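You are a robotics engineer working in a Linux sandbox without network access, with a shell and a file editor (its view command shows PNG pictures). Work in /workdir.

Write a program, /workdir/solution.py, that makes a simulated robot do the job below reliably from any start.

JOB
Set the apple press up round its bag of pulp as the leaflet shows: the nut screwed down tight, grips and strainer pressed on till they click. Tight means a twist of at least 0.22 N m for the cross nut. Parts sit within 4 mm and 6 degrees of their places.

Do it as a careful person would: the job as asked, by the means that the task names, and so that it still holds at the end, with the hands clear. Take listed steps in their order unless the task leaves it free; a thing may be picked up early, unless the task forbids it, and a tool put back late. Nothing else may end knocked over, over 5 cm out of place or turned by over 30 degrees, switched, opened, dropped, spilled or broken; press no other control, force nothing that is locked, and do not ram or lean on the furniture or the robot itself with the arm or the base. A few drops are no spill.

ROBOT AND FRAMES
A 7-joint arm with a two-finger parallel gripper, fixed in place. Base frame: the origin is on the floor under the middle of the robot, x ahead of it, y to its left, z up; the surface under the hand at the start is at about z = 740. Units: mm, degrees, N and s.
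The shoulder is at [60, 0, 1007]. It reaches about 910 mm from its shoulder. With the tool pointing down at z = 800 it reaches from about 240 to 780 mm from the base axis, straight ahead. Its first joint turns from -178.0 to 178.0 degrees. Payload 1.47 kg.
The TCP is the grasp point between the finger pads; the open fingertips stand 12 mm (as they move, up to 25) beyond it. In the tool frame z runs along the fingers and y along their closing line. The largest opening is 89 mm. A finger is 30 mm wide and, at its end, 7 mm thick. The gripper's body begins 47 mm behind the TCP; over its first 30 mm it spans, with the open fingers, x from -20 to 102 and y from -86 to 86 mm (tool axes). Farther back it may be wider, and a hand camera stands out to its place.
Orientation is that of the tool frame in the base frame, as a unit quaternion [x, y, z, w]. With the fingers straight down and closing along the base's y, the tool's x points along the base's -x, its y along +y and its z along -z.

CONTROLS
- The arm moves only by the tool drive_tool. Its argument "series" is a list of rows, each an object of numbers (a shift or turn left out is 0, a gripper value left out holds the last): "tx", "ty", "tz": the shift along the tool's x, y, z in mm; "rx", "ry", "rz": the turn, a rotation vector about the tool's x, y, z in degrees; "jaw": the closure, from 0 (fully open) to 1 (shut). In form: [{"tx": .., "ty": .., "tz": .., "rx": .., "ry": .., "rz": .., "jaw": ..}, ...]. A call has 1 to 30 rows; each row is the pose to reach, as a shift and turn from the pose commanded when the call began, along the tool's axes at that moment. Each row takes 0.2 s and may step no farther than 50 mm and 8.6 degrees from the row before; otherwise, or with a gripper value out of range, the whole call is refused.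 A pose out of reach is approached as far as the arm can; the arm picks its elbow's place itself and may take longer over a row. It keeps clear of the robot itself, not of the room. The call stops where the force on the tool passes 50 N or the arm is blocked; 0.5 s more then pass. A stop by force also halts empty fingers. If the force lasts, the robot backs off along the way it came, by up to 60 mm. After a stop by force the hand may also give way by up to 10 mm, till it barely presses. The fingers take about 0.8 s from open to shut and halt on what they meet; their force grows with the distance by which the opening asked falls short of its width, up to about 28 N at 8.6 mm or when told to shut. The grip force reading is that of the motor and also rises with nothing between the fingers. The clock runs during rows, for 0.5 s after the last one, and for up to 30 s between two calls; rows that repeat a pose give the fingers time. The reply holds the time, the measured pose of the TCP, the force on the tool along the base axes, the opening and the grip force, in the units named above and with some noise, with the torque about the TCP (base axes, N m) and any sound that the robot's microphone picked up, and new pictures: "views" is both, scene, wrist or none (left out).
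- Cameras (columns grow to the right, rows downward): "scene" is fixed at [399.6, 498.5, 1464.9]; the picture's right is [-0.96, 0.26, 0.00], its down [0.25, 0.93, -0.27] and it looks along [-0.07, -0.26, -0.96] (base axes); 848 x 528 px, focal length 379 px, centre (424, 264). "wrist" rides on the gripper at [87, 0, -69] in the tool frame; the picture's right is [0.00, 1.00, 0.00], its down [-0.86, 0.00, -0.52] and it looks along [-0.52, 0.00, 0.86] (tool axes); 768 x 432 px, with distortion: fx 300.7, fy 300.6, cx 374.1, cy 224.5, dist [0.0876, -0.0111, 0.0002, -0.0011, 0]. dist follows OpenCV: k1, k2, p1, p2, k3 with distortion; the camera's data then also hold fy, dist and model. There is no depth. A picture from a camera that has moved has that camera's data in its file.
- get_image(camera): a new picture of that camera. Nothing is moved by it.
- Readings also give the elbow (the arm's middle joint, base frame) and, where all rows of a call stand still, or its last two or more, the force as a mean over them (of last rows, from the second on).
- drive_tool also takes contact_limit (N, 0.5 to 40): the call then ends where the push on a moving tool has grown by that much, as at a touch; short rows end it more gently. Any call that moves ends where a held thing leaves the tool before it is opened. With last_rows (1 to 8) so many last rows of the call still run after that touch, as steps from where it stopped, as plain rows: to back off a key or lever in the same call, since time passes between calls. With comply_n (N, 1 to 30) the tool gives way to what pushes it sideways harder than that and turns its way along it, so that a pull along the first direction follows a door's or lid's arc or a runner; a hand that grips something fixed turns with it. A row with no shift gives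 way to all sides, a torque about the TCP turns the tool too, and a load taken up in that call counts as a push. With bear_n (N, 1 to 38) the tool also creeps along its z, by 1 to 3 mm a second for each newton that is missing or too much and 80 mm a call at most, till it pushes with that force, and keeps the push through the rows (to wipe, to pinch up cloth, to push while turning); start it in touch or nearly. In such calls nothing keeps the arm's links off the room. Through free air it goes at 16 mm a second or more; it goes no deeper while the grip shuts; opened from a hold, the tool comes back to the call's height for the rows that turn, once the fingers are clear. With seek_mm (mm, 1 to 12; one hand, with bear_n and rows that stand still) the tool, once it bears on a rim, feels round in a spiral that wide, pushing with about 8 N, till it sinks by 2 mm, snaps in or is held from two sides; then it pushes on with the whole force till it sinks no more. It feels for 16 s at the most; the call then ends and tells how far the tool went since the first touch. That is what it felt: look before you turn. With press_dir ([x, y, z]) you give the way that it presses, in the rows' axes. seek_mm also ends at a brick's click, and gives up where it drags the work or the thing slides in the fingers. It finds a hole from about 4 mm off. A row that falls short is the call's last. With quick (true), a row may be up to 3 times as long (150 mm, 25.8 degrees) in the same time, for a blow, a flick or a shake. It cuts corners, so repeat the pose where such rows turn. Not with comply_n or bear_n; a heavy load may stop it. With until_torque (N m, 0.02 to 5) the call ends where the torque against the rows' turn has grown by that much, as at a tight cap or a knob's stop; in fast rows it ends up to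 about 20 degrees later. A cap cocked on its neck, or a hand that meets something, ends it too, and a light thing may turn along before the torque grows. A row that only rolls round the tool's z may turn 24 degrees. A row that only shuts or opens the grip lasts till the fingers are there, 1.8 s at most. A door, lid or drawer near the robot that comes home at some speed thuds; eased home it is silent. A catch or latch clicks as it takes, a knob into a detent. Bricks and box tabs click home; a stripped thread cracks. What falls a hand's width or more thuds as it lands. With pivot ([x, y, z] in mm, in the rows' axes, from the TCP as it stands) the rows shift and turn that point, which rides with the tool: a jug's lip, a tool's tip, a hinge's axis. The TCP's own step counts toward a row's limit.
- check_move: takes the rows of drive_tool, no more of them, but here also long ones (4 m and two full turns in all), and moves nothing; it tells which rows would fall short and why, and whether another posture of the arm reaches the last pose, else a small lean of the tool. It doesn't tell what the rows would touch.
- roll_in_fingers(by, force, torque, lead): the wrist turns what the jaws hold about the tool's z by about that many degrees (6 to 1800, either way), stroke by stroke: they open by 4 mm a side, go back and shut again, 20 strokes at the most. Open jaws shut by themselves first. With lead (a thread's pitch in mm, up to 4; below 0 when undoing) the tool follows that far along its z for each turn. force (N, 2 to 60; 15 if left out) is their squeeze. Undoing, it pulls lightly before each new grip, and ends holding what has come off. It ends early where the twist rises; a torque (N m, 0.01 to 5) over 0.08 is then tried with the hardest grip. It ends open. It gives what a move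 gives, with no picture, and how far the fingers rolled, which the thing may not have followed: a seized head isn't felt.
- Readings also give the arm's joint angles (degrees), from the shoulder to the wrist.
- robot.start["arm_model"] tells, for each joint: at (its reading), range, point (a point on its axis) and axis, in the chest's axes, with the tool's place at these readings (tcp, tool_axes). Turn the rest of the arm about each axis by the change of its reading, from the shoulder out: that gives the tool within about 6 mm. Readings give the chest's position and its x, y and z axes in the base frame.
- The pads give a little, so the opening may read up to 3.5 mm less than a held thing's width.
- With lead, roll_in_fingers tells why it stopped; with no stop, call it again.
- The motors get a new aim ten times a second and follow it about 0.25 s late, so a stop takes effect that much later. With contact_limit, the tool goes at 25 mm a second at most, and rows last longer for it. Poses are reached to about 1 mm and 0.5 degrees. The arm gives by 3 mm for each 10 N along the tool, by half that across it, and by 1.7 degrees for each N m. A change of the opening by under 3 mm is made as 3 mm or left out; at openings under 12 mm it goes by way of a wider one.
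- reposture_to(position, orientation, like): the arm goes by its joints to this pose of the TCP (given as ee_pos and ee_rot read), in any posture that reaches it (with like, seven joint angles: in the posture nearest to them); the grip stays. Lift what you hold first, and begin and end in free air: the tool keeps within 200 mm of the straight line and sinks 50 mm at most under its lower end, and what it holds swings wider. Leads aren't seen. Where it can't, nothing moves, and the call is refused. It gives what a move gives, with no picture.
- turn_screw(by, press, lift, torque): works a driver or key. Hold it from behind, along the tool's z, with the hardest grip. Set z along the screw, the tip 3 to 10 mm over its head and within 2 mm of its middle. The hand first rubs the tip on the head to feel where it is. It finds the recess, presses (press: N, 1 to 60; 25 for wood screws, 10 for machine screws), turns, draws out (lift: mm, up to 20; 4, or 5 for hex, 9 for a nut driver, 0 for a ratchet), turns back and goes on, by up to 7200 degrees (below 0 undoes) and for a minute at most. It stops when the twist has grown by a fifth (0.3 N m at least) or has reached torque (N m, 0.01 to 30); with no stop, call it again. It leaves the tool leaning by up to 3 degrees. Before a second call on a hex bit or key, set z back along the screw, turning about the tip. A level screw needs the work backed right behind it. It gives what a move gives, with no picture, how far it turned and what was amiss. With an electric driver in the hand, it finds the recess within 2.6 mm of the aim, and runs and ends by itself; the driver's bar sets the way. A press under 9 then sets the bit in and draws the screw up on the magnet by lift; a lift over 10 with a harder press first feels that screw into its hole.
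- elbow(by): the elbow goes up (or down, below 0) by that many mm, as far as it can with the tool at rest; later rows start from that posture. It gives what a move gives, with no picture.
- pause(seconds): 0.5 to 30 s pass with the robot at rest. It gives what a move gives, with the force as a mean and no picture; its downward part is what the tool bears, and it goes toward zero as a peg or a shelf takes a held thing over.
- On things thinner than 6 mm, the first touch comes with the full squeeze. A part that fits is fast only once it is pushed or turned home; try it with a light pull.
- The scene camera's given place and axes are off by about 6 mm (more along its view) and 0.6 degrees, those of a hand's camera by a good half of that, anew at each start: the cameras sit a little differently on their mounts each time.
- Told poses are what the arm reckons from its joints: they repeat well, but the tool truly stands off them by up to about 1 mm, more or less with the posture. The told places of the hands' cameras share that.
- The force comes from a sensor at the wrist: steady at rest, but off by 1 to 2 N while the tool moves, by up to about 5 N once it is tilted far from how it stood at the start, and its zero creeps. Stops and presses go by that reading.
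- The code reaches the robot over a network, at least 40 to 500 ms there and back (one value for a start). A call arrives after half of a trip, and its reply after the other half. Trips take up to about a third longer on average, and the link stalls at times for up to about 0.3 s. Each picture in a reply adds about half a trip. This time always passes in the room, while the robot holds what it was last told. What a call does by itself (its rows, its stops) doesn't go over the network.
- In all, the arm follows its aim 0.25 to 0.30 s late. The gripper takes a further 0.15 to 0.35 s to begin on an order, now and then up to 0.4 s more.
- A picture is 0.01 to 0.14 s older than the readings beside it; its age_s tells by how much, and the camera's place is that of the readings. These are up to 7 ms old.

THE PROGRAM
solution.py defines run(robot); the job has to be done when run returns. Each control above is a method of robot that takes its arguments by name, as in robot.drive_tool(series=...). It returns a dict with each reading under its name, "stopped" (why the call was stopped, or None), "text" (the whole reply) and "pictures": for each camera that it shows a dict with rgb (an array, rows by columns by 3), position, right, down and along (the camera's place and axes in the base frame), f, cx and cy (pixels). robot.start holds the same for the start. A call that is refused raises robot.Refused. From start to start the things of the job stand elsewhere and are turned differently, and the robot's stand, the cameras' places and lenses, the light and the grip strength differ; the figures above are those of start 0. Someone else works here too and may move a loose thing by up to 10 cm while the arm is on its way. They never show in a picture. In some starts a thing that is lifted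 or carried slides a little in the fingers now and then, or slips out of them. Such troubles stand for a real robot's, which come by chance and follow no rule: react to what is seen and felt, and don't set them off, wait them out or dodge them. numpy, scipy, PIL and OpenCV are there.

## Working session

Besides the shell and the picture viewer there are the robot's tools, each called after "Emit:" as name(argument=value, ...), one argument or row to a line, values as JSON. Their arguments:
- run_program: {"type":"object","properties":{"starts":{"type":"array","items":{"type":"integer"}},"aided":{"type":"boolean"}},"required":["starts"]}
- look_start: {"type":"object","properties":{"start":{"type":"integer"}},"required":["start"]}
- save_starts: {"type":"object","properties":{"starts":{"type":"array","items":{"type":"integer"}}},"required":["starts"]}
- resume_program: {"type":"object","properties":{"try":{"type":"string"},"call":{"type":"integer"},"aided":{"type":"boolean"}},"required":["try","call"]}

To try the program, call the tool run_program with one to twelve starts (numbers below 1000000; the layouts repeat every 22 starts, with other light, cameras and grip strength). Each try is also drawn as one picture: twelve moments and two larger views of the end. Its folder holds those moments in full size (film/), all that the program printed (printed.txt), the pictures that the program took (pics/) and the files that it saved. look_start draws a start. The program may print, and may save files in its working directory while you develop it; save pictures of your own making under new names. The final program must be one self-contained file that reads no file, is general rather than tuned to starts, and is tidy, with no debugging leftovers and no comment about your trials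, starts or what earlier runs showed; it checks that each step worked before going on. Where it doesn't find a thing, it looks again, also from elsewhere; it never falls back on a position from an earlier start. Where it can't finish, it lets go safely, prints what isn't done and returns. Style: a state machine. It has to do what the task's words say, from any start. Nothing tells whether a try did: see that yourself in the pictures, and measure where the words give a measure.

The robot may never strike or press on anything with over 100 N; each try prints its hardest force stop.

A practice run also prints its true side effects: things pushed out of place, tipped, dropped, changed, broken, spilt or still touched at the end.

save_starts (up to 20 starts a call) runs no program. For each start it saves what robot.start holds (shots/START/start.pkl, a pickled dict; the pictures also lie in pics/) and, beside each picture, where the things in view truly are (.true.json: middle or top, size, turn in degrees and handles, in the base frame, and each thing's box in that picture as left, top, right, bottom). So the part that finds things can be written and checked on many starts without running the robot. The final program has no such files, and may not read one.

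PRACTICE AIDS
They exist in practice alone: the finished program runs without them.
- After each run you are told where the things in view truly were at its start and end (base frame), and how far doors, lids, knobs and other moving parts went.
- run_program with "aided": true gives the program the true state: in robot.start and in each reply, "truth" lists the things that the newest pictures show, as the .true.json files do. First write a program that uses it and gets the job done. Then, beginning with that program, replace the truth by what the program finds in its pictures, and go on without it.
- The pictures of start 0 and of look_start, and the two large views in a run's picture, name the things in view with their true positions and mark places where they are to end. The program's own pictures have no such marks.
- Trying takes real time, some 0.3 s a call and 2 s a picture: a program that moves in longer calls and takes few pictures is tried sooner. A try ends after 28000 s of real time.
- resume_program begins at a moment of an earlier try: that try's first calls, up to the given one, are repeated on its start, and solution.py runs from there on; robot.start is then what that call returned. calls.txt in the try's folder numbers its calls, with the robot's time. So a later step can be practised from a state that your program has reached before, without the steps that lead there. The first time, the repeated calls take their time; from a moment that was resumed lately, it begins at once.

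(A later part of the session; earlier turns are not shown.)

```bash
cd /workdir; cat src/a_geometry.py src/b_parts.py
```

```text
"""Sets the apple press up round its bag of pulp, in the leaflet's order.

Lengths are in mm and angles in degrees; a pose is a 4 x 4 matrix in the base frame.
"""
import itertools

import cv2
import numpy as np
from scipy.spatial import ConvexHull
from scipy.spatial.transform import Rotation

BENCH_Z = 740.0
BENCH, WOOD, RED, GREEN, YELLOW, BLUE, DARK, WHITE, CLOTH, STEEL = range(10)


class Trouble(Exception):
    """A step didn't go as it should."""


# ---------------------------------------------------------------- poses

def shift(x=0.0, y=0.0, z=0.0):
    T = np.eye(4)
    T[:3, 3] = x, y, z
    return T


def turn(x=0.0, y=0.0, z=0.0):
    """The pose of a rotation vector."""
    T = np.eye(4)
    T[:3, :3] = cv2.Rodrigues(np.radians([x, y, z]))[0]
    return T


def nudge(v):
    return shift(*v[:3]) @ turn(*v[3:6])


def inverse(T):
    out = np.eye(4)
    out[:3, :3] = T[:3, :3].T
    out[:3, 3] = -T[:3, :3].T @ T[:3, 3]
    return out


def apply(T, points):
    return np.asarray(points, float) @ T[:3, :3].T + T[:3, 3]


def as_vector(T):
    """The shift and rotation vector that nudge() turns into T."""
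    return np.r_[T[:3, 3], Rotation.from_matrix(T[:3, :3]).as_rotvec(degrees=True)]


def length(v):
    return np.linalg.norm(v, axis=-1)


def unit(v):
    return v / np.maximum(length(v), 1e-9)[..., None]


def wrap(angle):
    return (angle + 180.0) % 360.0 - 180.0


def bearing(v):
    return np.degrees(np.arctan2(v[1], v[0]))


def angle_between(a, b):
    return np.degrees(np.arccos(np.clip(unit(a) @ unit(b), -1, 1)))


def blend(A, B, share):
    """The pose that share of the way from A to B."""
    return A @ nudge(as_vector(inverse(A) @ B) * share)


# ---------------------------------------------------------------- shapes

def arc(radius, first=0.0, last=360.0, centre=(0.0, 0.0)):
    count = int(np.ceil(abs(last - first) / np.clip(55 / np.sqrt(radius), 5, 20)))
    a = np.radians(np.linspace(first, last, count + 1))
    return np.c_[np.cos(a), np.sin(a)] * radius + centre


def level(outline, z):
    return np.c_[outline, np.full(len(outline), float(z))]


def prism(outline, low, high):
    return np.r_[level(outline, low), level(outline, high)]


def box(xs, ys, zs):
    return np.array(list(itertools.product(xs, ys, zs)), float)


def lathe(*rings, centre=(0.0, 0.0)):
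    """A convex turned body from (radius, height) pairs."""
    circle = arc(rings[0][0]) / rings[0][0]
    return np.vstack([level(circle * radius + centre, z) for radius, z in rings])


def sector(inner, outer, first, last, low, high):
    return prism(np.r_[arc(outer, first, last), arc(inner, first, last)[[0, -1]]], low, high)


class Shape:
    """A rigid thing made of convex solids, each (corners, colour), and of marks on its faces,
    each (line, normal).  It knows its edges, what it hides and how far points are from it."""

    def __init__(self, solids, marks=(), step=3.0):
        hulls = [ConvexHull(corners) for corners, _ in solids]
        faces = [np.unique(hull.equations.round(5) + 0.0, axis=0) for hull in hulls]
        self.solids = [(hull.points[hull.vertices], colour) for hull, (_, colour) in zip(hulls, solids)]
        self.planes = np.vstack(faces).astype(np.float32)
        self.firsts = np.cumsum([0] + [len(f) for f in faces[:-1]])
        self.palette = sorted({colour for _, colour in solids} - {STEEL}) or [STEEL]
        self.corners = np.vstack([corners for corners, _ in self.solids])
        self.low, self.high = self.corners.min(0), self.corners.max(0)
        self.middle = (self.low + self.high) / 2
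        self.radius = length(self.corners - self.middle).max()
        edges = [edge for hull, (_, colour) in zip(hulls, solids) for edge in self._edges(hull, colour)]
        edges += [(a, b, normal, normal, -1, True) for line, normal in marks for a, b in zip(line, line[1:])]
        self._sample(edges, step)

    @staticmethod
    def _edges(hull, colour):
        for i, (triangle, neighbours) in enumerate(zip(hull.simplices, hull.neighbors)):
            for k, j in enumerate(neighbours):
                one, other = hull.equations[i, :3], hull.equations[j, :3]
                if i < j and one @ other < 0.99995:
                    a, b = hull.points[np.delete(triangle, k)]
                    yield a, b, one, other, colour, one @ other < 0.6

    def _sample(self, edges, step):
        rows = []
        for a, b, one, other, colour, sharp in edges:
            count = max(1, int(round(length(b - a) / step)))
            for share in (np.arange(count) + 0.5) / count:
                rows.append(np.r_[a + (b - a) * share, unit(b - a), one, other, colour, sharp])
        rows = np.array(rows)
        point, one, other = rows[:, 0:3], rows[:, 6:9], rows[:, 9:12]
        cosine = (one * other).sum(1, keepdims=True)
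        bare = np.ones(len(rows), bool)
        for normal, away in ((one, other), (other, one)):
            bare &= self.distance(point + 0.2 * normal - 0.3 * unit(away - cosine * normal)) > 0
        rows = rows[bare]
        self.points, self.tangents = rows[:, 0:3], rows[:, 3:6]
        self.normals = rows[:, 6:12].reshape(-1, 2, 3)
        self.colours, self.sharp = rows[:, 12].astype(int), rows[:, 13] > 0

    def distance(self, points):
        """A lower bound of each point's distance; below 0 inside."""
        height = points.astype(np.float32) @ self.planes[:, :3].T + self.planes[:, 3]
        return np.maximum.reduceat(height, self.firsts, axis=1).min(1)

    def first_hit(self, eye, points):
        """For the rays from the eye through the points: the share of the way at which each
        meets the shape (infinite if it doesn't), and the colour that it meets."""
        height = self.planes[:, :3] @ eye.astype(np.float32) + self.planes[:, 3]
        slope = (points - eye).astype(np.float32) @ self.planes[:, :3].T
        slope[slope == 0] = 1e-9
        share = -height / slope
        enter = np.maximum.reduceat(np.where(slope < 0, share, 0), self.firsts, axis=1)
        leave = np.minimum.reduceat(np.where(slope > 0, share, np.inf), self.firsts, axis=1)
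        enter[enter >= leave] = np.inf
        return enter.min(1), np.array([colour for _, colour in self.solids])[enter.argmin(1)]


# ---------------------------------------------------------------- the press and its parts
# A part's origin lies in its underside as assembled.  The press's origin is on the bench
# under the spindle, with the spout toward -x.

UP = np.array([0.0, 0.0, 1.0])
TRAY_Z, BAG_Z, SPINDLE_Z = 70.0, 150.0, 282.0
CRIB, PIN_Y, PEG_X, OUTLET_X, DISH_X = 37.7, 100.0, 58.0, -138.7, -164.0


def ring(radius, z, centre=(0.0, 0.0), normal=UP):
    return level(arc(radius, centre=centre), z), normal


def press_shape():
    tray, rim = (TRAY_Z - 6, TRAY_Z), (TRAY_Z - 6, TRAY_Z + 12)
    solids = [(prism(arc(116.7), *tray), WHITE),
              (prism(arc(68), TRAY_Z, BAG_Z - 2), CLOTH),
              (prism(arc(5.8), BAG_Z - 3, SPINDLE_Z), STEEL),
              (box((-162, -110), (-25, 25), tray), WHITE),
              (box((-162, -159), (-25, 25), rim), WHITE),
              (box((-112.7, -108.7), (-33.7, 33.7), (0, 6)), DARK)]
    solids += [(sector(114, 117, a, a + 10.6, *rim), WHITE) for a in np.arange(32) * 10.5 - 168]
    marks = [ring(6.8, TRAY_Z, (OUTLET_X, 0))]
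    for side, colour in ((1, GREEN), (-1, RED)):
        solids += [(box((-162, -113), (22 * side, 25 * side), rim), WHITE),
                   (box((-200, -110), (29.7 * side, 33.7 * side), (0, 6)), DARK),
                   (prism(arc(8.5, centre=(0, PIN_Y * side)), TRAY_Z, TRAY_Z + 20), WHITE)]
        marks.append(ring(5.2, TRAY_Z + 20, (0, PIN_Y * side)))
        solids += [(sector(89.4, 100.2, a, a + 10, TRAY_Z - 1, TRAY_Z + 0.4) * [side, side, 1], colour)
                   for a in range(-60, 60, 10)]
    return Shape(solids, marks, step=5)


def feet_shape():
    return Shape([(apply(turn(z=a), corners), DARK) for a in (45, 135, 225, 315)
                  for corners in (box((112, 152), (-13, 13), (0, 10)), box((90, 128), (-8, 8), (5, 64)))], step=8)


def basket_shape(colour, lug_top):
    solids = [(sector(76.7, 84, 16.3 * k - 6.6, 16.3 * k + 6.6, 0, 105), WOOD) for k in range(-5, 6)]
    solids.append((box((71, 80), (-6.3, 6.3), (0, 105)), WOOD))
    solids += [(sector(84, 86, a, a + 11, low, low + 21), colour)
               for a in range(-88, 88, 11) for low in (15.5, 65.5)]
    marks = []
    for side in (1, -1):
        web = np.array([[4, 85.5], [22, 82.5], [6.8, 104.2], [4, 100]]) * [1, side]
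        solids += [(lathe((8, lug_top - 10), (8, lug_top), centre=(0, PIN_Y * side)), colour),
                   (prism(web, lug_top - 10, lug_top), colour)]
        marks.append(ring(5.0, lug_top, (0, PIN_Y * side)))
    return Shape(solids, marks, step=4)


def half_plate_shape():
    batten = (CRIB - 11, CRIB + 11)
    solids = [(box((7.4, 69.2), (-9, 9), (0, 13.6)), WOOD),
              (box(batten, (-55, 55), (13, 32)), WOOD),
              (box(batten, (-25.4, 25.4), (13, 36)), WOOD)]
    for side in (1, -1):
        quarter = np.r_[arc(74.4, 6.1, 89.2), [[1, 7.8]]] * [1, side]
        solids += [(prism(quarter, 0, 13.6), WOOD),
                   (np.r_[box(batten, (49.5 * side, 55 * side), (13, 34)),
                          box(batten, (51 * side, 55 * side), (13, 36))], WOOD)]
    return Shape(solids)


def block_shape():
    solids = [(box((-60, 60), (-11, 11), (4, 20)), WOOD), (box((-25.3, 25.3), (-11, 11), (0, 24)), WOOD)]
    solids += [(np.r_[box((49.4 * side, 60 * side), (-11, 11), (2, 22)),
                      box((50.8 * side, 60 * side), (-11, 11), (0, 24))], WOOD) for side in (1, -1)]
    return Shape(solids)


def nut_shape():
    solids = [(lathe((15, 0), (15, 24)), DARK), (box((-69.3, 69.3), (-7, 7), (8.5, 20)), DARK)]
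    solids += [(lathe((4.8, 19), (4.8, 40), centre=(x, 0)), STEEL) for x in (-PEG_X, PEG_X)]
    return Shape(solids, [ring(6.2, 24), ring(6.2, 0, normal=-UP)], step=2.5)


def dish_shape():
    def outline(x, y, radius):
        signs = ((1, 1), (-1, 1), (-1, -1), (1, -1))
        return np.vstack([arc(radius, 90 * k, 90 * k + 90, (sx * (x - radius), sy * (y - radius)))[::2]
                          for k, (sx, sy) in enumerate(signs)])
    outer, inner = outline(50, 28, 10), outline(47, 25, 7)
    walls = [np.r_[np.roll(outer, k, 0)[:2], np.roll(inner, k, 0)[:2]] for k in range(len(outer))]
    return Shape([(prism(outer, 0, 3), BLUE)] + [(prism(wall, 0, 44), BLUE) for wall in walls])


FEET = feet_shape()
RACK_HOLES, RACK_SEATS = (-55.0, 0.0, 55.0), {"pin": 4.0, "strainer": 31.0}
SHAPES = {
    "green half": basket_shape(GREEN, 76.0),
    "red half": basket_shape(RED, 86.8),
    "pin": Shape([(lathe((3.1, 0), (3.1, 80)), STEEL), (lathe((7.9, 79), (7.9, 97)), YELLOW),
                  (lathe((9.4, 96), (9.4, 100.5), (8, 102)), YELLOW)], step=2),
    "half plate": half_plate_shape(),
    "block": block_shape(),
    "thrust plate": Shape([(lathe((52, 0), (52, 7.8)), RED), (lathe((16.8, 7), (16.8, 26)), RED)],
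                          [ring(7, 26), ring(7, 0, normal=-UP)]),
    "nut": nut_shape(),
    "grip": Shape([(lathe((12, 0), (12, 36), (10.5, 41), (6, 44)), YELLOW)], [ring(5.2, 0, normal=-UP)], step=2),
    "dish": dish_shape(),
    "strainer": Shape([(lathe((6.6, 0), (6.6, 13)), STEEL), (lathe((13.8, 12), (13.8, 36.5), (8, 41)), STEEL)], step=2),
    "rack": Shape([(box((-80, 80), (-18, 18), (0, 43)), WOOD)]),
    "press": press_shape(),
}


def resting(shape, down):
    """The pose in which a shape lies on a level at z = 0, with about this side of it down."""
    hull = ConvexHull(shape.corners)
    bodies = [ConvexHull(corners) for corners, _ in shape.solids]
    weight = np.average([body.points.mean(0) for body in bodies], axis=0, weights=[body.volume for body in bodies])
    faces = hull.equations[hull.equations[:, :3] @ unit(np.array(down, float)) > 0.85]
    face = faces[np.argmax(faces[:, :3] @ weight + faces[:, 3])]
    pose = np.eye(4)
    pose[:3, :3] = Rotation.align_vectors([-UP], [face[:3]])[0].as_matrix()
    return shift(*-apply(pose, shape.middle)[:2], -face[3]) @ pose


# The sides on which a part may lie, the likely ones first.
SIDES = {"green half": [-UP, UP, (1, 0, 0), (-1, 0, 0)], "red half": [-UP, UP, (1, 0, 0), (-1, 0, 0)],
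         "half plate": [-UP, UP, (-1, 0, 0.5)], "block": [-UP, (0, 1, 0), (1, 0, 0)], "thrust plate": [-UP, (1, 0, 2)],
         "nut": [(0, 1, 0), -UP, UP], "grip": [(1, 0, 0), -UP, UP], "dish": [-UP, (0, 1, 0), UP],
         "pin": [(1, 0, 0)], "strainer": [(1, 0, 0), UP]}
USUAL_SIDES = {"nut": 2, "grip": 2, "pin": 0, "strainer": 0}
RESTS = {kind: [resting(SHAPES[kind], side) for side in sides] for kind, sides in SIDES.items()}
RESTS.update({kind: [np.eye(4)] for kind in ("rack", "press")})


class Thing:
    """A thing of the job and where it is; it unpacks as (shape, pose)."""

    def __init__(self, kind, pose):
        self.kind, self.shape, self.pose = kind, SHAPES[kind], pose

    def __iter__(self):
        return iter((self.shape, self.pose))

    @property
    def centre(self):
        return apply(self.pose, self.shape.middle)


# ---------------------------------------------------------------- the hand

MAX_OPENING = 89.0


def fingertip(opening):
    """How far the fingertips stand beyond the TCP."""
    return float(np.interp(opening, [0, 18, 27, 40, 54, 71, 89], [23.9, 24.8, 24.8, 23.9, 21.9, 18.1, 12]))


HAND = Shape([(np.r_[box((-20, 30), (-48, 48), (-47,)), box((-25, 31), (-52, 52), (-75, -100)),
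                     box((-38, 38), (-50, 50), (-135, -160))], WHITE),
              (box((-39, 39), (-54, 39), (-160, -205)), WHITE),
              (box((-59, -24), (-26, 26), (-82, -124)), DARK),
              (apply(shift(93, 0, -79) @ turn(y=-31), box((-15, 15), (-15, 15), (-14, 8))), DARK),
              (np.r_[box((36, 44), (-7, 7), (-120, -132)), box((80, 92), (-7, 7), (-82, -92))], DARK)], step=8)
FINGER_SHAPES = {}


def finger_shape(opening):
    opening = int(round(opening))
    if opening not in FINGER_SHAPES:
        gap, tip, solids = opening / 2, fingertip(opening), []
        for side in (1, -1):
            def span(near, far):
                return side * (gap + near), side * (gap + far)
            solids += [(box((-15, 15), span(0, 7), (tip, tip - 38)), DARK),
                       (np.r_[box((-9, 9), span(6, 11), (tip - 6, tip - 30)),
                              box((-12, 12), span(6, 19), (tip - 36, tip - 50))], DARK),
                       (np.r_[box((-15, 15), span(2, 24), (tip - 42, tip - 50)),
                              box((-15, 15), span(-8, 47 - 0.05 * opening), (tip - 68, tip - 84))], DARK)]
        FINGER_SHAPES[opening] = Shape(solids, step=4)
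    return FINGER_SHAPES[opening]
```

```bash
cd /workdir; cat src/c_pictures.py src/d_finding.py
```

```text
# ---------------------------------------------------------------- pictures

# Each colour is a stretch of (log red/green, log blue/green), taken from the bench's own, and a spread.
HUES = [(BENCH, (0.0, 0.0), (0.02, 0.02), 0.04), (WOOD, (0.33, -0.16), (0.47, -0.34), 0.065),
        (RED, (0.75, 0.12), (1.9, 0.0), 0.12), (GREEN, (-0.32, -0.26), (-0.75, -0.48), 0.08),
        (YELLOW, (0.22, -0.58), (0.5, -1.6), 0.11), (BLUE, (0.02, 0.42), (-0.55, 0.75), 0.08),
        (WHITE, (0.12, 0.21), (0.19, 0.07), 0.045), (CLOTH, (0.23, -0.03), (0.255, -0.09), 0.025)]


class Camera:
    """What is learnt of a camera: how it truly sits against its told pose, and how the bench looks in it."""

    def __init__(self):
        self.mount = np.eye(4)
        self.bench = np.array([-0.15, -0.17, 4.95])

    def colours(self, rgb):
        """Each pixel's colour class."""
        logs = np.log(cv2.GaussianBlur(rgb, (0, 0), 0.7) + 8)
        tone = np.dstack([logs[..., 0] - logs[..., 1], logs[..., 2] - logs[..., 1], logs[..., 1]])
        red, blue = tone[..., 0], tone[..., 1]
        greenish = (np.abs(red + blue + 0.34) < 0.13) & (np.abs(red - blue) < 0.25) & (tone[..., 2] > 4.0)
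        if greenish.mean() > 0.06:
            self.bench = np.median(tone[greenish], axis=0)
        tone -= self.bench.astype(np.float32)
        misfits = []
        for _, one, other, spread in HUES:
            span, off = np.float32(np.subtract(other, one)), tone[..., :2] - np.float32(one)
            misfits.append(length(off - np.clip(off @ span / (span @ span), 0, 1)[..., None] * span) / spread)
        colours = np.array([hue[0] for hue in HUES], np.uint8)[np.argmin(misfits, axis=0)]
        colours[(colours == WHITE) & (tone[..., 2] < -0.2)] = DARK
        colours[(rgb[..., 0] > 245) & (tone[..., 1] < -0.1) & (colours != YELLOW)] = WOOD
        return colours


class Picture:
    def __init__(self, data, camera):
        self.rgb = np.asarray(data["rgb"], np.float32)
        self.camera, self.fingers = camera, []
        self.colours = camera.colours(self.rgb)
        self.told = shift(*data["position"])
        self.told[:3, :3] = Rotation.from_matrix(np.c_[data["right"], data["down"], data["along"]]).as_matrix()
        self.focal = np.array([data["f"], data.get("fy", data["f"])])
        self.centre = np.array([data["cx"], data["cy"]])
        self.lens = np.array(data.get("dist", np.zeros(5)), float)
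        self.size = np.array(self.rgb.shape[1::-1])
        self.masks = {}

    @property
    def pose(self):
        return self.told @ self.camera.mount

    def mask(self, colours):
        """1 where the picture has one of the colours; steel may look white or dark."""
        key = frozenset(colours) | ({WHITE, DARK} if STEEL in colours else set())
        if key not in self.masks:
            self.masks[key] = cv2.GaussianBlur(np.isin(self.colours, list(key)).astype(np.float32), (0, 0), 0.7)
        return self.masks[key]

    def project(self, points):
        """Where points of the base frame show; far outside the picture for those that can't."""
        local = apply(inverse(self.pose), points)
        depth = np.maximum(local[..., 2], 1.0)
        x, y = local[..., 0] / depth, local[..., 1] / depth
        k1, k2, p1, p2, k3 = self.lens
        r2 = np.minimum(x * x + y * y, 4.0)
        grow, near = 1 + r2 * (k1 + r2 * (k2 + r2 * k3)), r2 < 4.0
        bent = np.stack([x * grow + near * (2 * p1 * x * y + p2 * (r2 + 2 * x * x)),
                         y * grow + near * (p1 * (r2 + 2 * y * y) + 2 * p2 * x * y)], -1)
        return np.where(local[..., 2:] > 1.0, bent * self.focal + self.centre, -1e4)

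    def holds(self, pixels, margin=2):
        return ((pixels >= margin) & (pixels <= self.size - 1 - margin)).all(-1)

    def on_level(self, pixels, z):
        """The points at height z that show at these pixels."""
        matrix = np.array([[self.focal[0], 0, self.centre[0]], [0, self.focal[1], self.centre[1]], [0, 0, 1]])
        flat = cv2.undistortPoints(np.asarray(pixels, float).reshape(-1, 1, 2), matrix, self.lens)
        rays, eye = level(flat.reshape(-1, 2), 1) @ self.pose[:3, :3].T, self.pose[:3, 3]
        return eye + rays * ((z - eye[2]) / np.minimum(rays[:, 2], -1e-3))[:, None]

    def uncovered(self, things):
        """1 where none of the things, each (shape, pose), nor the fingers cover the picture."""
        free = np.ones(self.rgb.shape[:2], np.uint8)
        for shape, pose in [*things, *self.fingers]:
            for corners, _ in shape.solids:
                pixels = self.project(apply(pose, corners))
                pixels = pixels[self.holds(pixels, -900)]
                if len(pixels) > 2:
                    cv2.fillConvexPoly(free, cv2.convexHull(pixels.round().astype(np.int32)), 0)
        return cv2.erode(free, np.ones((5, 5), np.uint8)).astype(np.float32)


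def sample(image, pixels):
    """The image's values at a two-dimensional array of pixel places."""
    return cv2.remap(image, np.ascontiguousarray(pixels, np.float32), None, cv2.INTER_LINEAR)


class Edges:
    """The edges of a shape that a picture can show past other things, each (shape, pose)."""

    def __init__(self, picture, shape, pose, others=()):
        self.picture, eye = picture, picture.pose[:3, 3]
        local_eye = apply(inverse(pose), eye)
        facing = np.einsum("nkj,nj->nk", shape.normals, unit(local_eye - shape.points))
        outline = (facing.min(1) <= 0) & (facing.max(1) > 0)
        index = np.flatnonzero(outline | shape.sharp & (facing.min(1) > 0.2))
        index = index[picture.holds(picture.project(apply(pose, shape.points[index])), 4)]
        outward = np.cross(shape.tangents[index], shape.points[index] - local_eye)
        outward = unit(outward * np.sign((outward * shape.normals[index].sum(1)).sum(1) + 1e-9)[:, None])
        beside = outline[index] * 2.5 * length(shape.points[index] - local_eye) / picture.focal[0]
        lifted = shape.points[index] + 0.3 * unit(shape.normals[index].sum(1)) + outward * beside[:, None]
        share, behind = np.full(len(index), np.inf), np.full(len(index), BENCH)
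        for screen, place in [(shape, pose), *picture.fingers, *others]:
            back = inverse(place)
            origin, targets = apply(back, eye), apply(back @ pose, lifted)
            near = length(np.cross(unit(targets - origin), screen.middle - origin)) < screen.radius
            near = np.flatnonzero(near & (share >= 1))
            if len(near):
                met, colour = screen.first_hit(origin, targets[near])
                nearer = met < share[near]
                share[near[nearer]], behind[near[nearer]] = met[nearer], colour[nearer]
        seen = share >= 1
        index = index[seen]
        self.points, self.colours = shape.points[index], shape.colours[index]
        self.pixels = picture.project(apply(pose, self.points))
        along = unit(picture.project(apply(pose, self.points + 0.5 * shape.tangents[index])) - self.pixels)
        self.normals = along[:, ::-1] * [1, -1]
        moved = picture.project(apply(pose, self.points + 0.5 * outward[seen])) - self.pixels
        self.normals[(self.normals * moved).sum(1) < 0] *= -1
        self.outline = outline[index]
        self.standing_out = self.outline & np.isin(self.colours, shape.palette) & ~np.isin(behind[seen], shape.palette)
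        self.palette = shape.palette

    def profiles(self, image, offsets):
        """The image along each normal, smoothed a little along the edge."""
        line = self.pixels[:, None] + self.normals[:, None] * offsets[None, :, None]
        side = (self.normals[:, ::-1] * [1, -1])[:, None]
        return sum(sample(image, line + k * side) for k in (-1, 0, 1)) / 3

    def by_colour(self, reach):
        """How far along each normal the shape's colours end, and where that is found."""
        offsets = np.arange(-reach - 2.0, reach + 2.01)
        values = self.profiles(self.picture.mask(self.palette), offsets)
        off, found = best_peaks(values[:, :-2] - values[:, 2:], offsets[1:-1], reach, 0.3)
        return off, found & self.standing_out

    def by_contrast(self, reach):
        """How far along each normal the picture has an edge, and where one is found."""
        offsets = np.arange(-reach - 1.0, reach + 1.01, 0.5)
        values = self.profiles(self.picture.rgb, offsets)
        return best_peaks(length(values[:, 3:] - values[:, :-3]), (offsets[3:] + offsets[:-3]) / 2, reach, 12.0)

    def outline_marks(self):
        """Per outline point: 1 if the shape's colour is inside it and not outside, else less."""
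        if not self.standing_out.any():
            return np.zeros(0)
        inside, outside = self.profiles(self.picture.mask(self.palette), np.array([-2.0, 2.5]))[self.standing_out].T
        return inside * (1 - outside)


def best_peaks(strength, offsets, reach, floor):
    """Per row, the offset of the peak that is strongest for its distance, and whether there is one."""
    middle = strength[:, 1:-1]
    peak = (middle >= strength[:, :-2]) & (middle > strength[:, 2:]) & (middle > floor)
    merit = peak * np.sqrt(np.abs(middle)) * np.exp(-(offsets[1:-1] / reach) ** 2)
    k, rows = merit.argmax(1) + 1, np.arange(len(strength))
    before, at, after = strength[rows, k - 1], strength[rows, k], strength[rows, k + 1]
    fine = 0.5 * (after - before) / np.maximum(2 * at - before - after, 1e-6)
    return offsets[k] + np.clip(fine, -0.5, 0.5) * (offsets[1] - offsets[0]), peak.any(1)


COARSE = ((Edges.by_colour, 12), (Edges.by_colour, 7), (Edges.by_colour, 4))
FINE = ((Edges.by_contrast, 3), (Edges.by_contrast, 2), (Edges.by_contrast, 1.5))


def fit(things, pictures, spread, frame, rounds, others=(), camera=None):
    """The rigid motion that lays the things' edges on those in the pictures.  It is sought in the
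    given frame, with the spreads as its likely size.  With a camera, its mount is fitted too."""
    spread = np.r_[spread, (3, 3, 3, 0.4, 0.4, 0.4) if camera else ()]
    free, x = np.flatnonzero(spread), np.zeros(len(spread))
    mount = camera.mount if camera else None

    def motion(values):
        if camera:
            camera.mount = mount @ nudge(values[6:])
        return frame @ nudge(values) @ inverse(frame)

    def misses(values):
        moved = motion(values)
        return np.concatenate([((picture.project(apply(moved, points)) - targets) * normals).sum(1)
                               for picture, points, targets, normals in pairs])

    for search, reach in rounds:
        pairs, moved = [], motion(x)
        placed = [(shape, moved @ pose) for shape, pose in things]
        for picture, (k, (shape, pose)) in itertools.product(pictures, enumerate(things)):
            edges = Edges(picture, *placed[k], [*placed[:k], *placed[k + 1:], *others])
            if len(edges.points):
                off, found = search(edges, reach)
                targets = edges.pixels + edges.normals * off[:, None]
                pairs.append((picture, apply(pose, edges.points[found]), targets[found], edges.normals[found]))
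        if sum(len(pair[1]) for pair in pairs) < 10:
            break
        miss = misses(x)
        slopes = np.array([(misses(x + 0.01 * np.eye(len(x))[k]) - miss) / 0.01 for k in free]).T
        step, prior = np.zeros(len(free)), 1 / spread[free] ** 2
        for scale in (0.6, 0.4, 0.3, 0.25, 0.25):
            weight = 0.3 / (1 + ((miss + slopes @ step) / (scale * reach)) ** 2)
            step = -np.linalg.solve(slopes.T @ (slopes * weight[:, None]) + np.diag(prior),
                                    slopes.T @ (weight * miss) + prior * x[free])
        x[free] += step
    return motion(x)


def centre_of(shape, pose):
    return apply(pose, shape.middle)


def refine(shape, pose, pictures, spread, rounds, others=()):
    """The pose fitted to the pictures; the spreads are along and about the base's axes."""
    return fit([(shape, pose)], pictures, spread, shift(*centre_of(shape, pose)), rounds, others) @ pose


def likeness(shape, pose, pictures, others=()):
    """The share of the shape's outline that the pictures' colours bear out."""
    marks = np.concatenate([Edges(picture, shape, pose, others).outline_marks() for picture in pictures])
    return marks.sum() / (len(marks) + 4)


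def support(shape, pose, pictures, others=()):
    """The share of the shape's visible edges that lie on an edge in the pictures."""
    total = count = 0
    for picture in pictures:
        edges = Edges(picture, shape, pose, others)
        if len(edges.points):
            off, found = edges.by_contrast(2)
            total, count = total + (found * np.exp(-(off / 1.2) ** 2)).sum(), count + len(off)
    return total / (count + 4)


# ---------------------------------------------------------------- finding things

ON_BENCH = np.array([8.0, 8.0, 0.5, 0.3, 0.3, 8.0])
LOOSE = np.array([3.0, 3.0, 2.0, 3.0, 3.0, 4.0])
STOCK = {"green half": 1, "red half": 1, "rack": 1, "half plate": 2, "block": 6, "thrust plate": 1, "dish": 1,
         "nut": 1, "pin": 2, "strainer": 1, "grip": 2}


class TopView:
    """Pictures laid over each other as seen from above, in a window of a frame on the bench."""
    CELL = 3.0

    def __init__(self, pictures, frame, low, high, known=()):
        self.pictures, self.frame, self.layers = pictures, frame, {}
        self.grid = np.dstack(np.meshgrid(*[np.arange(a, b, self.CELL) for a, b in zip(low, high)]))
        self.free = [picture.uncovered(known) for picture in pictures]
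        bench, seen = self.views(BENCH, 0.0)
        self.bare = 2 * (bench * seen).max(0) - seen.max(0)

    def views(self, colour, z):
        """For each picture: where the level z shows this colour, and where it shows at all."""
        points = apply(self.frame, np.dstack([self.grid, np.full(self.grid.shape[:2], z)]))
        places = [picture.project(points) for picture in self.pictures]
        return (np.array([sample(picture.mask([colour]), at) for picture, at in zip(self.pictures, places)]),
                np.array([sample(free, at) for free, at in zip(self.free, places)]))

    def share(self, colour, z):
        """How well the pictures agree on a colour at a level."""
        if (colour, z) not in self.layers:
            shown, seen = self.views(colour, z)
            self.layers[colour, z] = (shown * seen).sum(0) / (seen.sum(0) + 0.2)
        return self.layers[colour, z]

    def largest_patch(self, cells, narrowest):
        """The places of the largest patch of these cells, without its narrow parts."""
        size = int(narrowest / self.CELL)
        cells = cv2.morphologyEx(cells.astype(np.uint8), cv2.MORPH_OPEN, np.ones((size, size), np.uint8))
        count, labels, stats, _ = cv2.connectedComponentsWithStats(cells)
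        return self.grid[labels == (1 + stats[1:, cv2.CC_STAT_AREA].argmax() if count > 1 else -1)]

    def stencils(self, shape, rest):
        """Pairs of a layer and the stencil that a shape in this resting pose would fill in it."""
        count = int(shape.radius / self.CELL) + 6
        side = np.arange(-count, count + 1) * self.CELL
        floor = level(np.dstack(np.meshgrid(side, side)).reshape(-1, 2), 0)
        share, colours = shape.first_hit(apply(inverse(rest), 8000 * UP), apply(inverse(rest), floor))
        heights = np.where(share < 1, 8000 * (1 - share), -1).reshape(len(side), -1)
        colours, covered = colours.reshape(heights.shape), heights > 0
        bands = np.floor((heights.max() - heights) / max(7, heights.max() / 8))
        groups = [covered & (colours == colour) & (bands == band) for colour in shape.palette for band in range(9)]
        groups = [group for group in groups if group.sum() > 0.025 * covered.sum()]
        total = sum(np.sqrt(group.sum()) for group in groups)
        pairs = [(self.share(colours[group][0], round(heights[group].mean())), group / np.sqrt(group.sum()) / total)
                 for group in groups]
        away = cv2.distanceTransform((~covered).astype(np.uint8), cv2.DIST_L2, 3) * self.CELL
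        rim = (away > 3) & (away < 13)
        return pairs + [(self.bare, 0.25 * (rim / rim.sum() - covered / covered.sum()))]

    def guesses(self, shape, rest, count):
        """The likeliest poses of a shape that rests so, best first."""
        pairs = self.stencils(shape, rest)
        size = len(pairs[0][1])
        yaws = np.arange(0, 360, np.clip(np.degrees(6 / shape.radius), 4, 12))
        scores = np.zeros((len(yaws), *self.bare.shape), np.float32)
        for score, yaw in zip(scores, yaws):
            spin = cv2.getRotationMatrix2D((size // 2, size // 2), -yaw, 1)
            for layer, stencil in pairs:
                score += cv2.filter2D(layer, -1, cv2.warpAffine(stencil.astype(np.float32), spin, (size, size)),
                                      borderType=cv2.BORDER_CONSTANT)
        poses, top = [], scores.max()
        while len(poses) < count and scores.max() > max(0.6 * top, 0.4):
            k, row, column = np.unravel_index(scores.argmax(), scores.shape)
            poses.append(self.frame @ shift(*self.grid[row, column]) @ turn(z=yaws[k]) @ rest)
            near = length(self.grid - self.grid[row, column]) < max(16, 0.5 * shape.radius)
            scores[:, near] *= (np.abs(wrap(2 * (yaws - yaws[k]))) > 60)[:, None]
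        return poses


def nearest(pictures, point, count=4):
    """The pictures that show a point best."""
    def cost(picture):
        pixel = picture.project(point)
        return length(picture.pose[:3, 3] - point) + 0.4 * length(pixel - picture.centre) + 1e3 * ~picture.holds(pixel)
    return sorted(pictures, key=cost)[:count]


def overlap(thing, other):
    """Whether two things reach well into each other."""
    if thing.kind in RACK_SEATS and getattr(other, "kind", None) == "rack":
        return False
    for (shape, pose), (body, place) in ((thing, other), (other, thing)):
        cores = [0.5 * (corners + corners.mean(0)) for corners, _ in shape.solids]
        if (body.distance(apply(inverse(place) @ pose, np.vstack(cores))) < -2.5).mean() > 0.06:
            return True
    return False


def rate(thing, pictures, others):
    """How well the pictures' colours and edges bear a thing out, from 0 to 1."""
    return np.sqrt(likeness(*thing, pictures, others) * support(*thing, pictures, others))


def best_fit(kind, guess, pictures, others, spread=ON_BENCH):
    """A rating and a thing: the guess, or the guess turned end for end, fitted to the pictures."""
    centre = centre_of(SHAPES[kind], guess)
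    pictures, rated = nearest(pictures, centre), []
    for flip in (0, 180) if kind in ("grip", "strainer", "nut") and abs(guess[2, 2]) < 0.7 else (0,):
        pose = shift(*centre) @ turn(z=flip) @ shift(*-centre) @ guess
        thing = Thing(kind, refine(SHAPES[kind], pose, pictures, spread, COARSE + FINE, others))
        rated.append((rate(thing, pictures, others), thing))
    return max(rated, key=lambda pair: pair[0])


class Site:
    """What is known of the bench: the press, what stands round it, and where the parts are."""
    LIKELY = 0.42

    def __init__(self, press, pictures, shoulder):
        self.press, self.loose, self.fitted = press, [], []
        self.fixtures = [(FEET, press.pose)]
        view = TopView(pictures, press.pose, (-700, -850), (700, 850), [press])
        bench = view.largest_patch(view.bare > 0.5, 15)
        if len(bench) < 5000:
            raise Trouble("the bench isn't in view")
        self.low, self.high = np.percentile(bench, [0.2, 99.8], axis=0)
        inside = ((view.grid > self.low) & (view.grid < self.high)).all(-1)
        hidden = view.largest_patch(inside & (view.bare < -0.5), 130)
        if len(hidden):
            foot = hidden[ConvexHull(hidden).vertices]
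            leaflet = np.r_[level(foot, 0), level(foot + [140, 0], 270)]
            self.fixtures.append((Shape([(leaflet, WHITE)], step=12), press.pose))
        (front, right), (back, left) = self.low, self.high
        walls = [box((back, back + 300), (-900, 900), (0, 900)), box((-900, 900), (left, left + 300), (0, 900)),
                 box((front, back), (right - 400, right - 130), (0, 300))]
        self.bounds = [(Shape([(wall, WHITE)], step=100), press.pose) for wall in walls]
        self.bounds.append((Shape([(lathe((75, -400), (75, 60)), WHITE)], step=20), shift(*shoulder)))

    @property
    def bench_z(self):
        return self.press.pose[2, 3]

    @property
    def assembly(self):
        return [self.press, *self.fitted]

    def things(self, *but):
        return [thing for thing in [*self.assembly, *self.loose, *self.fixtures] if not any(thing is b for b in but)]

    def missing(self, kind):
        return STOCK[kind] - sum(thing.kind == kind for thing in self.loose + self.fitted)

    def search(self, kinds, pictures, around=None, every_side=False):
        """Looks in the pictures for missing things of these kinds, all over the bench or around a point."""
        low, high = self.low, self.high
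        if around is not None:
            middle = apply(inverse(self.press.pose), around)[:2]
            low, high = np.maximum(low, middle - 240), np.minimum(high, middle + 240)
        for kind in kinds:
            if not self.missing(kind):
                continue
            known, view = self.things(), TopView(pictures, self.press.pose, low, high, self.things())
            rests = RESTS[kind] if every_side else RESTS[kind][:USUAL_SIDES.get(kind, 1)]
            guesses = [pose for rest in rests for pose in view.guesses(SHAPES[kind], rest, 2 * self.missing(kind) + 2)]
            guesses += [rack.pose @ shift(x, 0, RACK_SEATS[kind]) for rack in self.loose for x in RACK_HOLES
                        if rack.kind == "rack" and kind in RACK_SEATS]
            rated = sorted((best_fit(kind, pose, pictures, known) for pose in guesses), key=lambda pair: -pair[0])
            for rating, thing in rated:
                if rating > self.LIKELY and self.missing(kind) and not any(overlap(thing, o) for o in self.things()):
                    thing.rating = rating
                    self.loose.append(thing)
```

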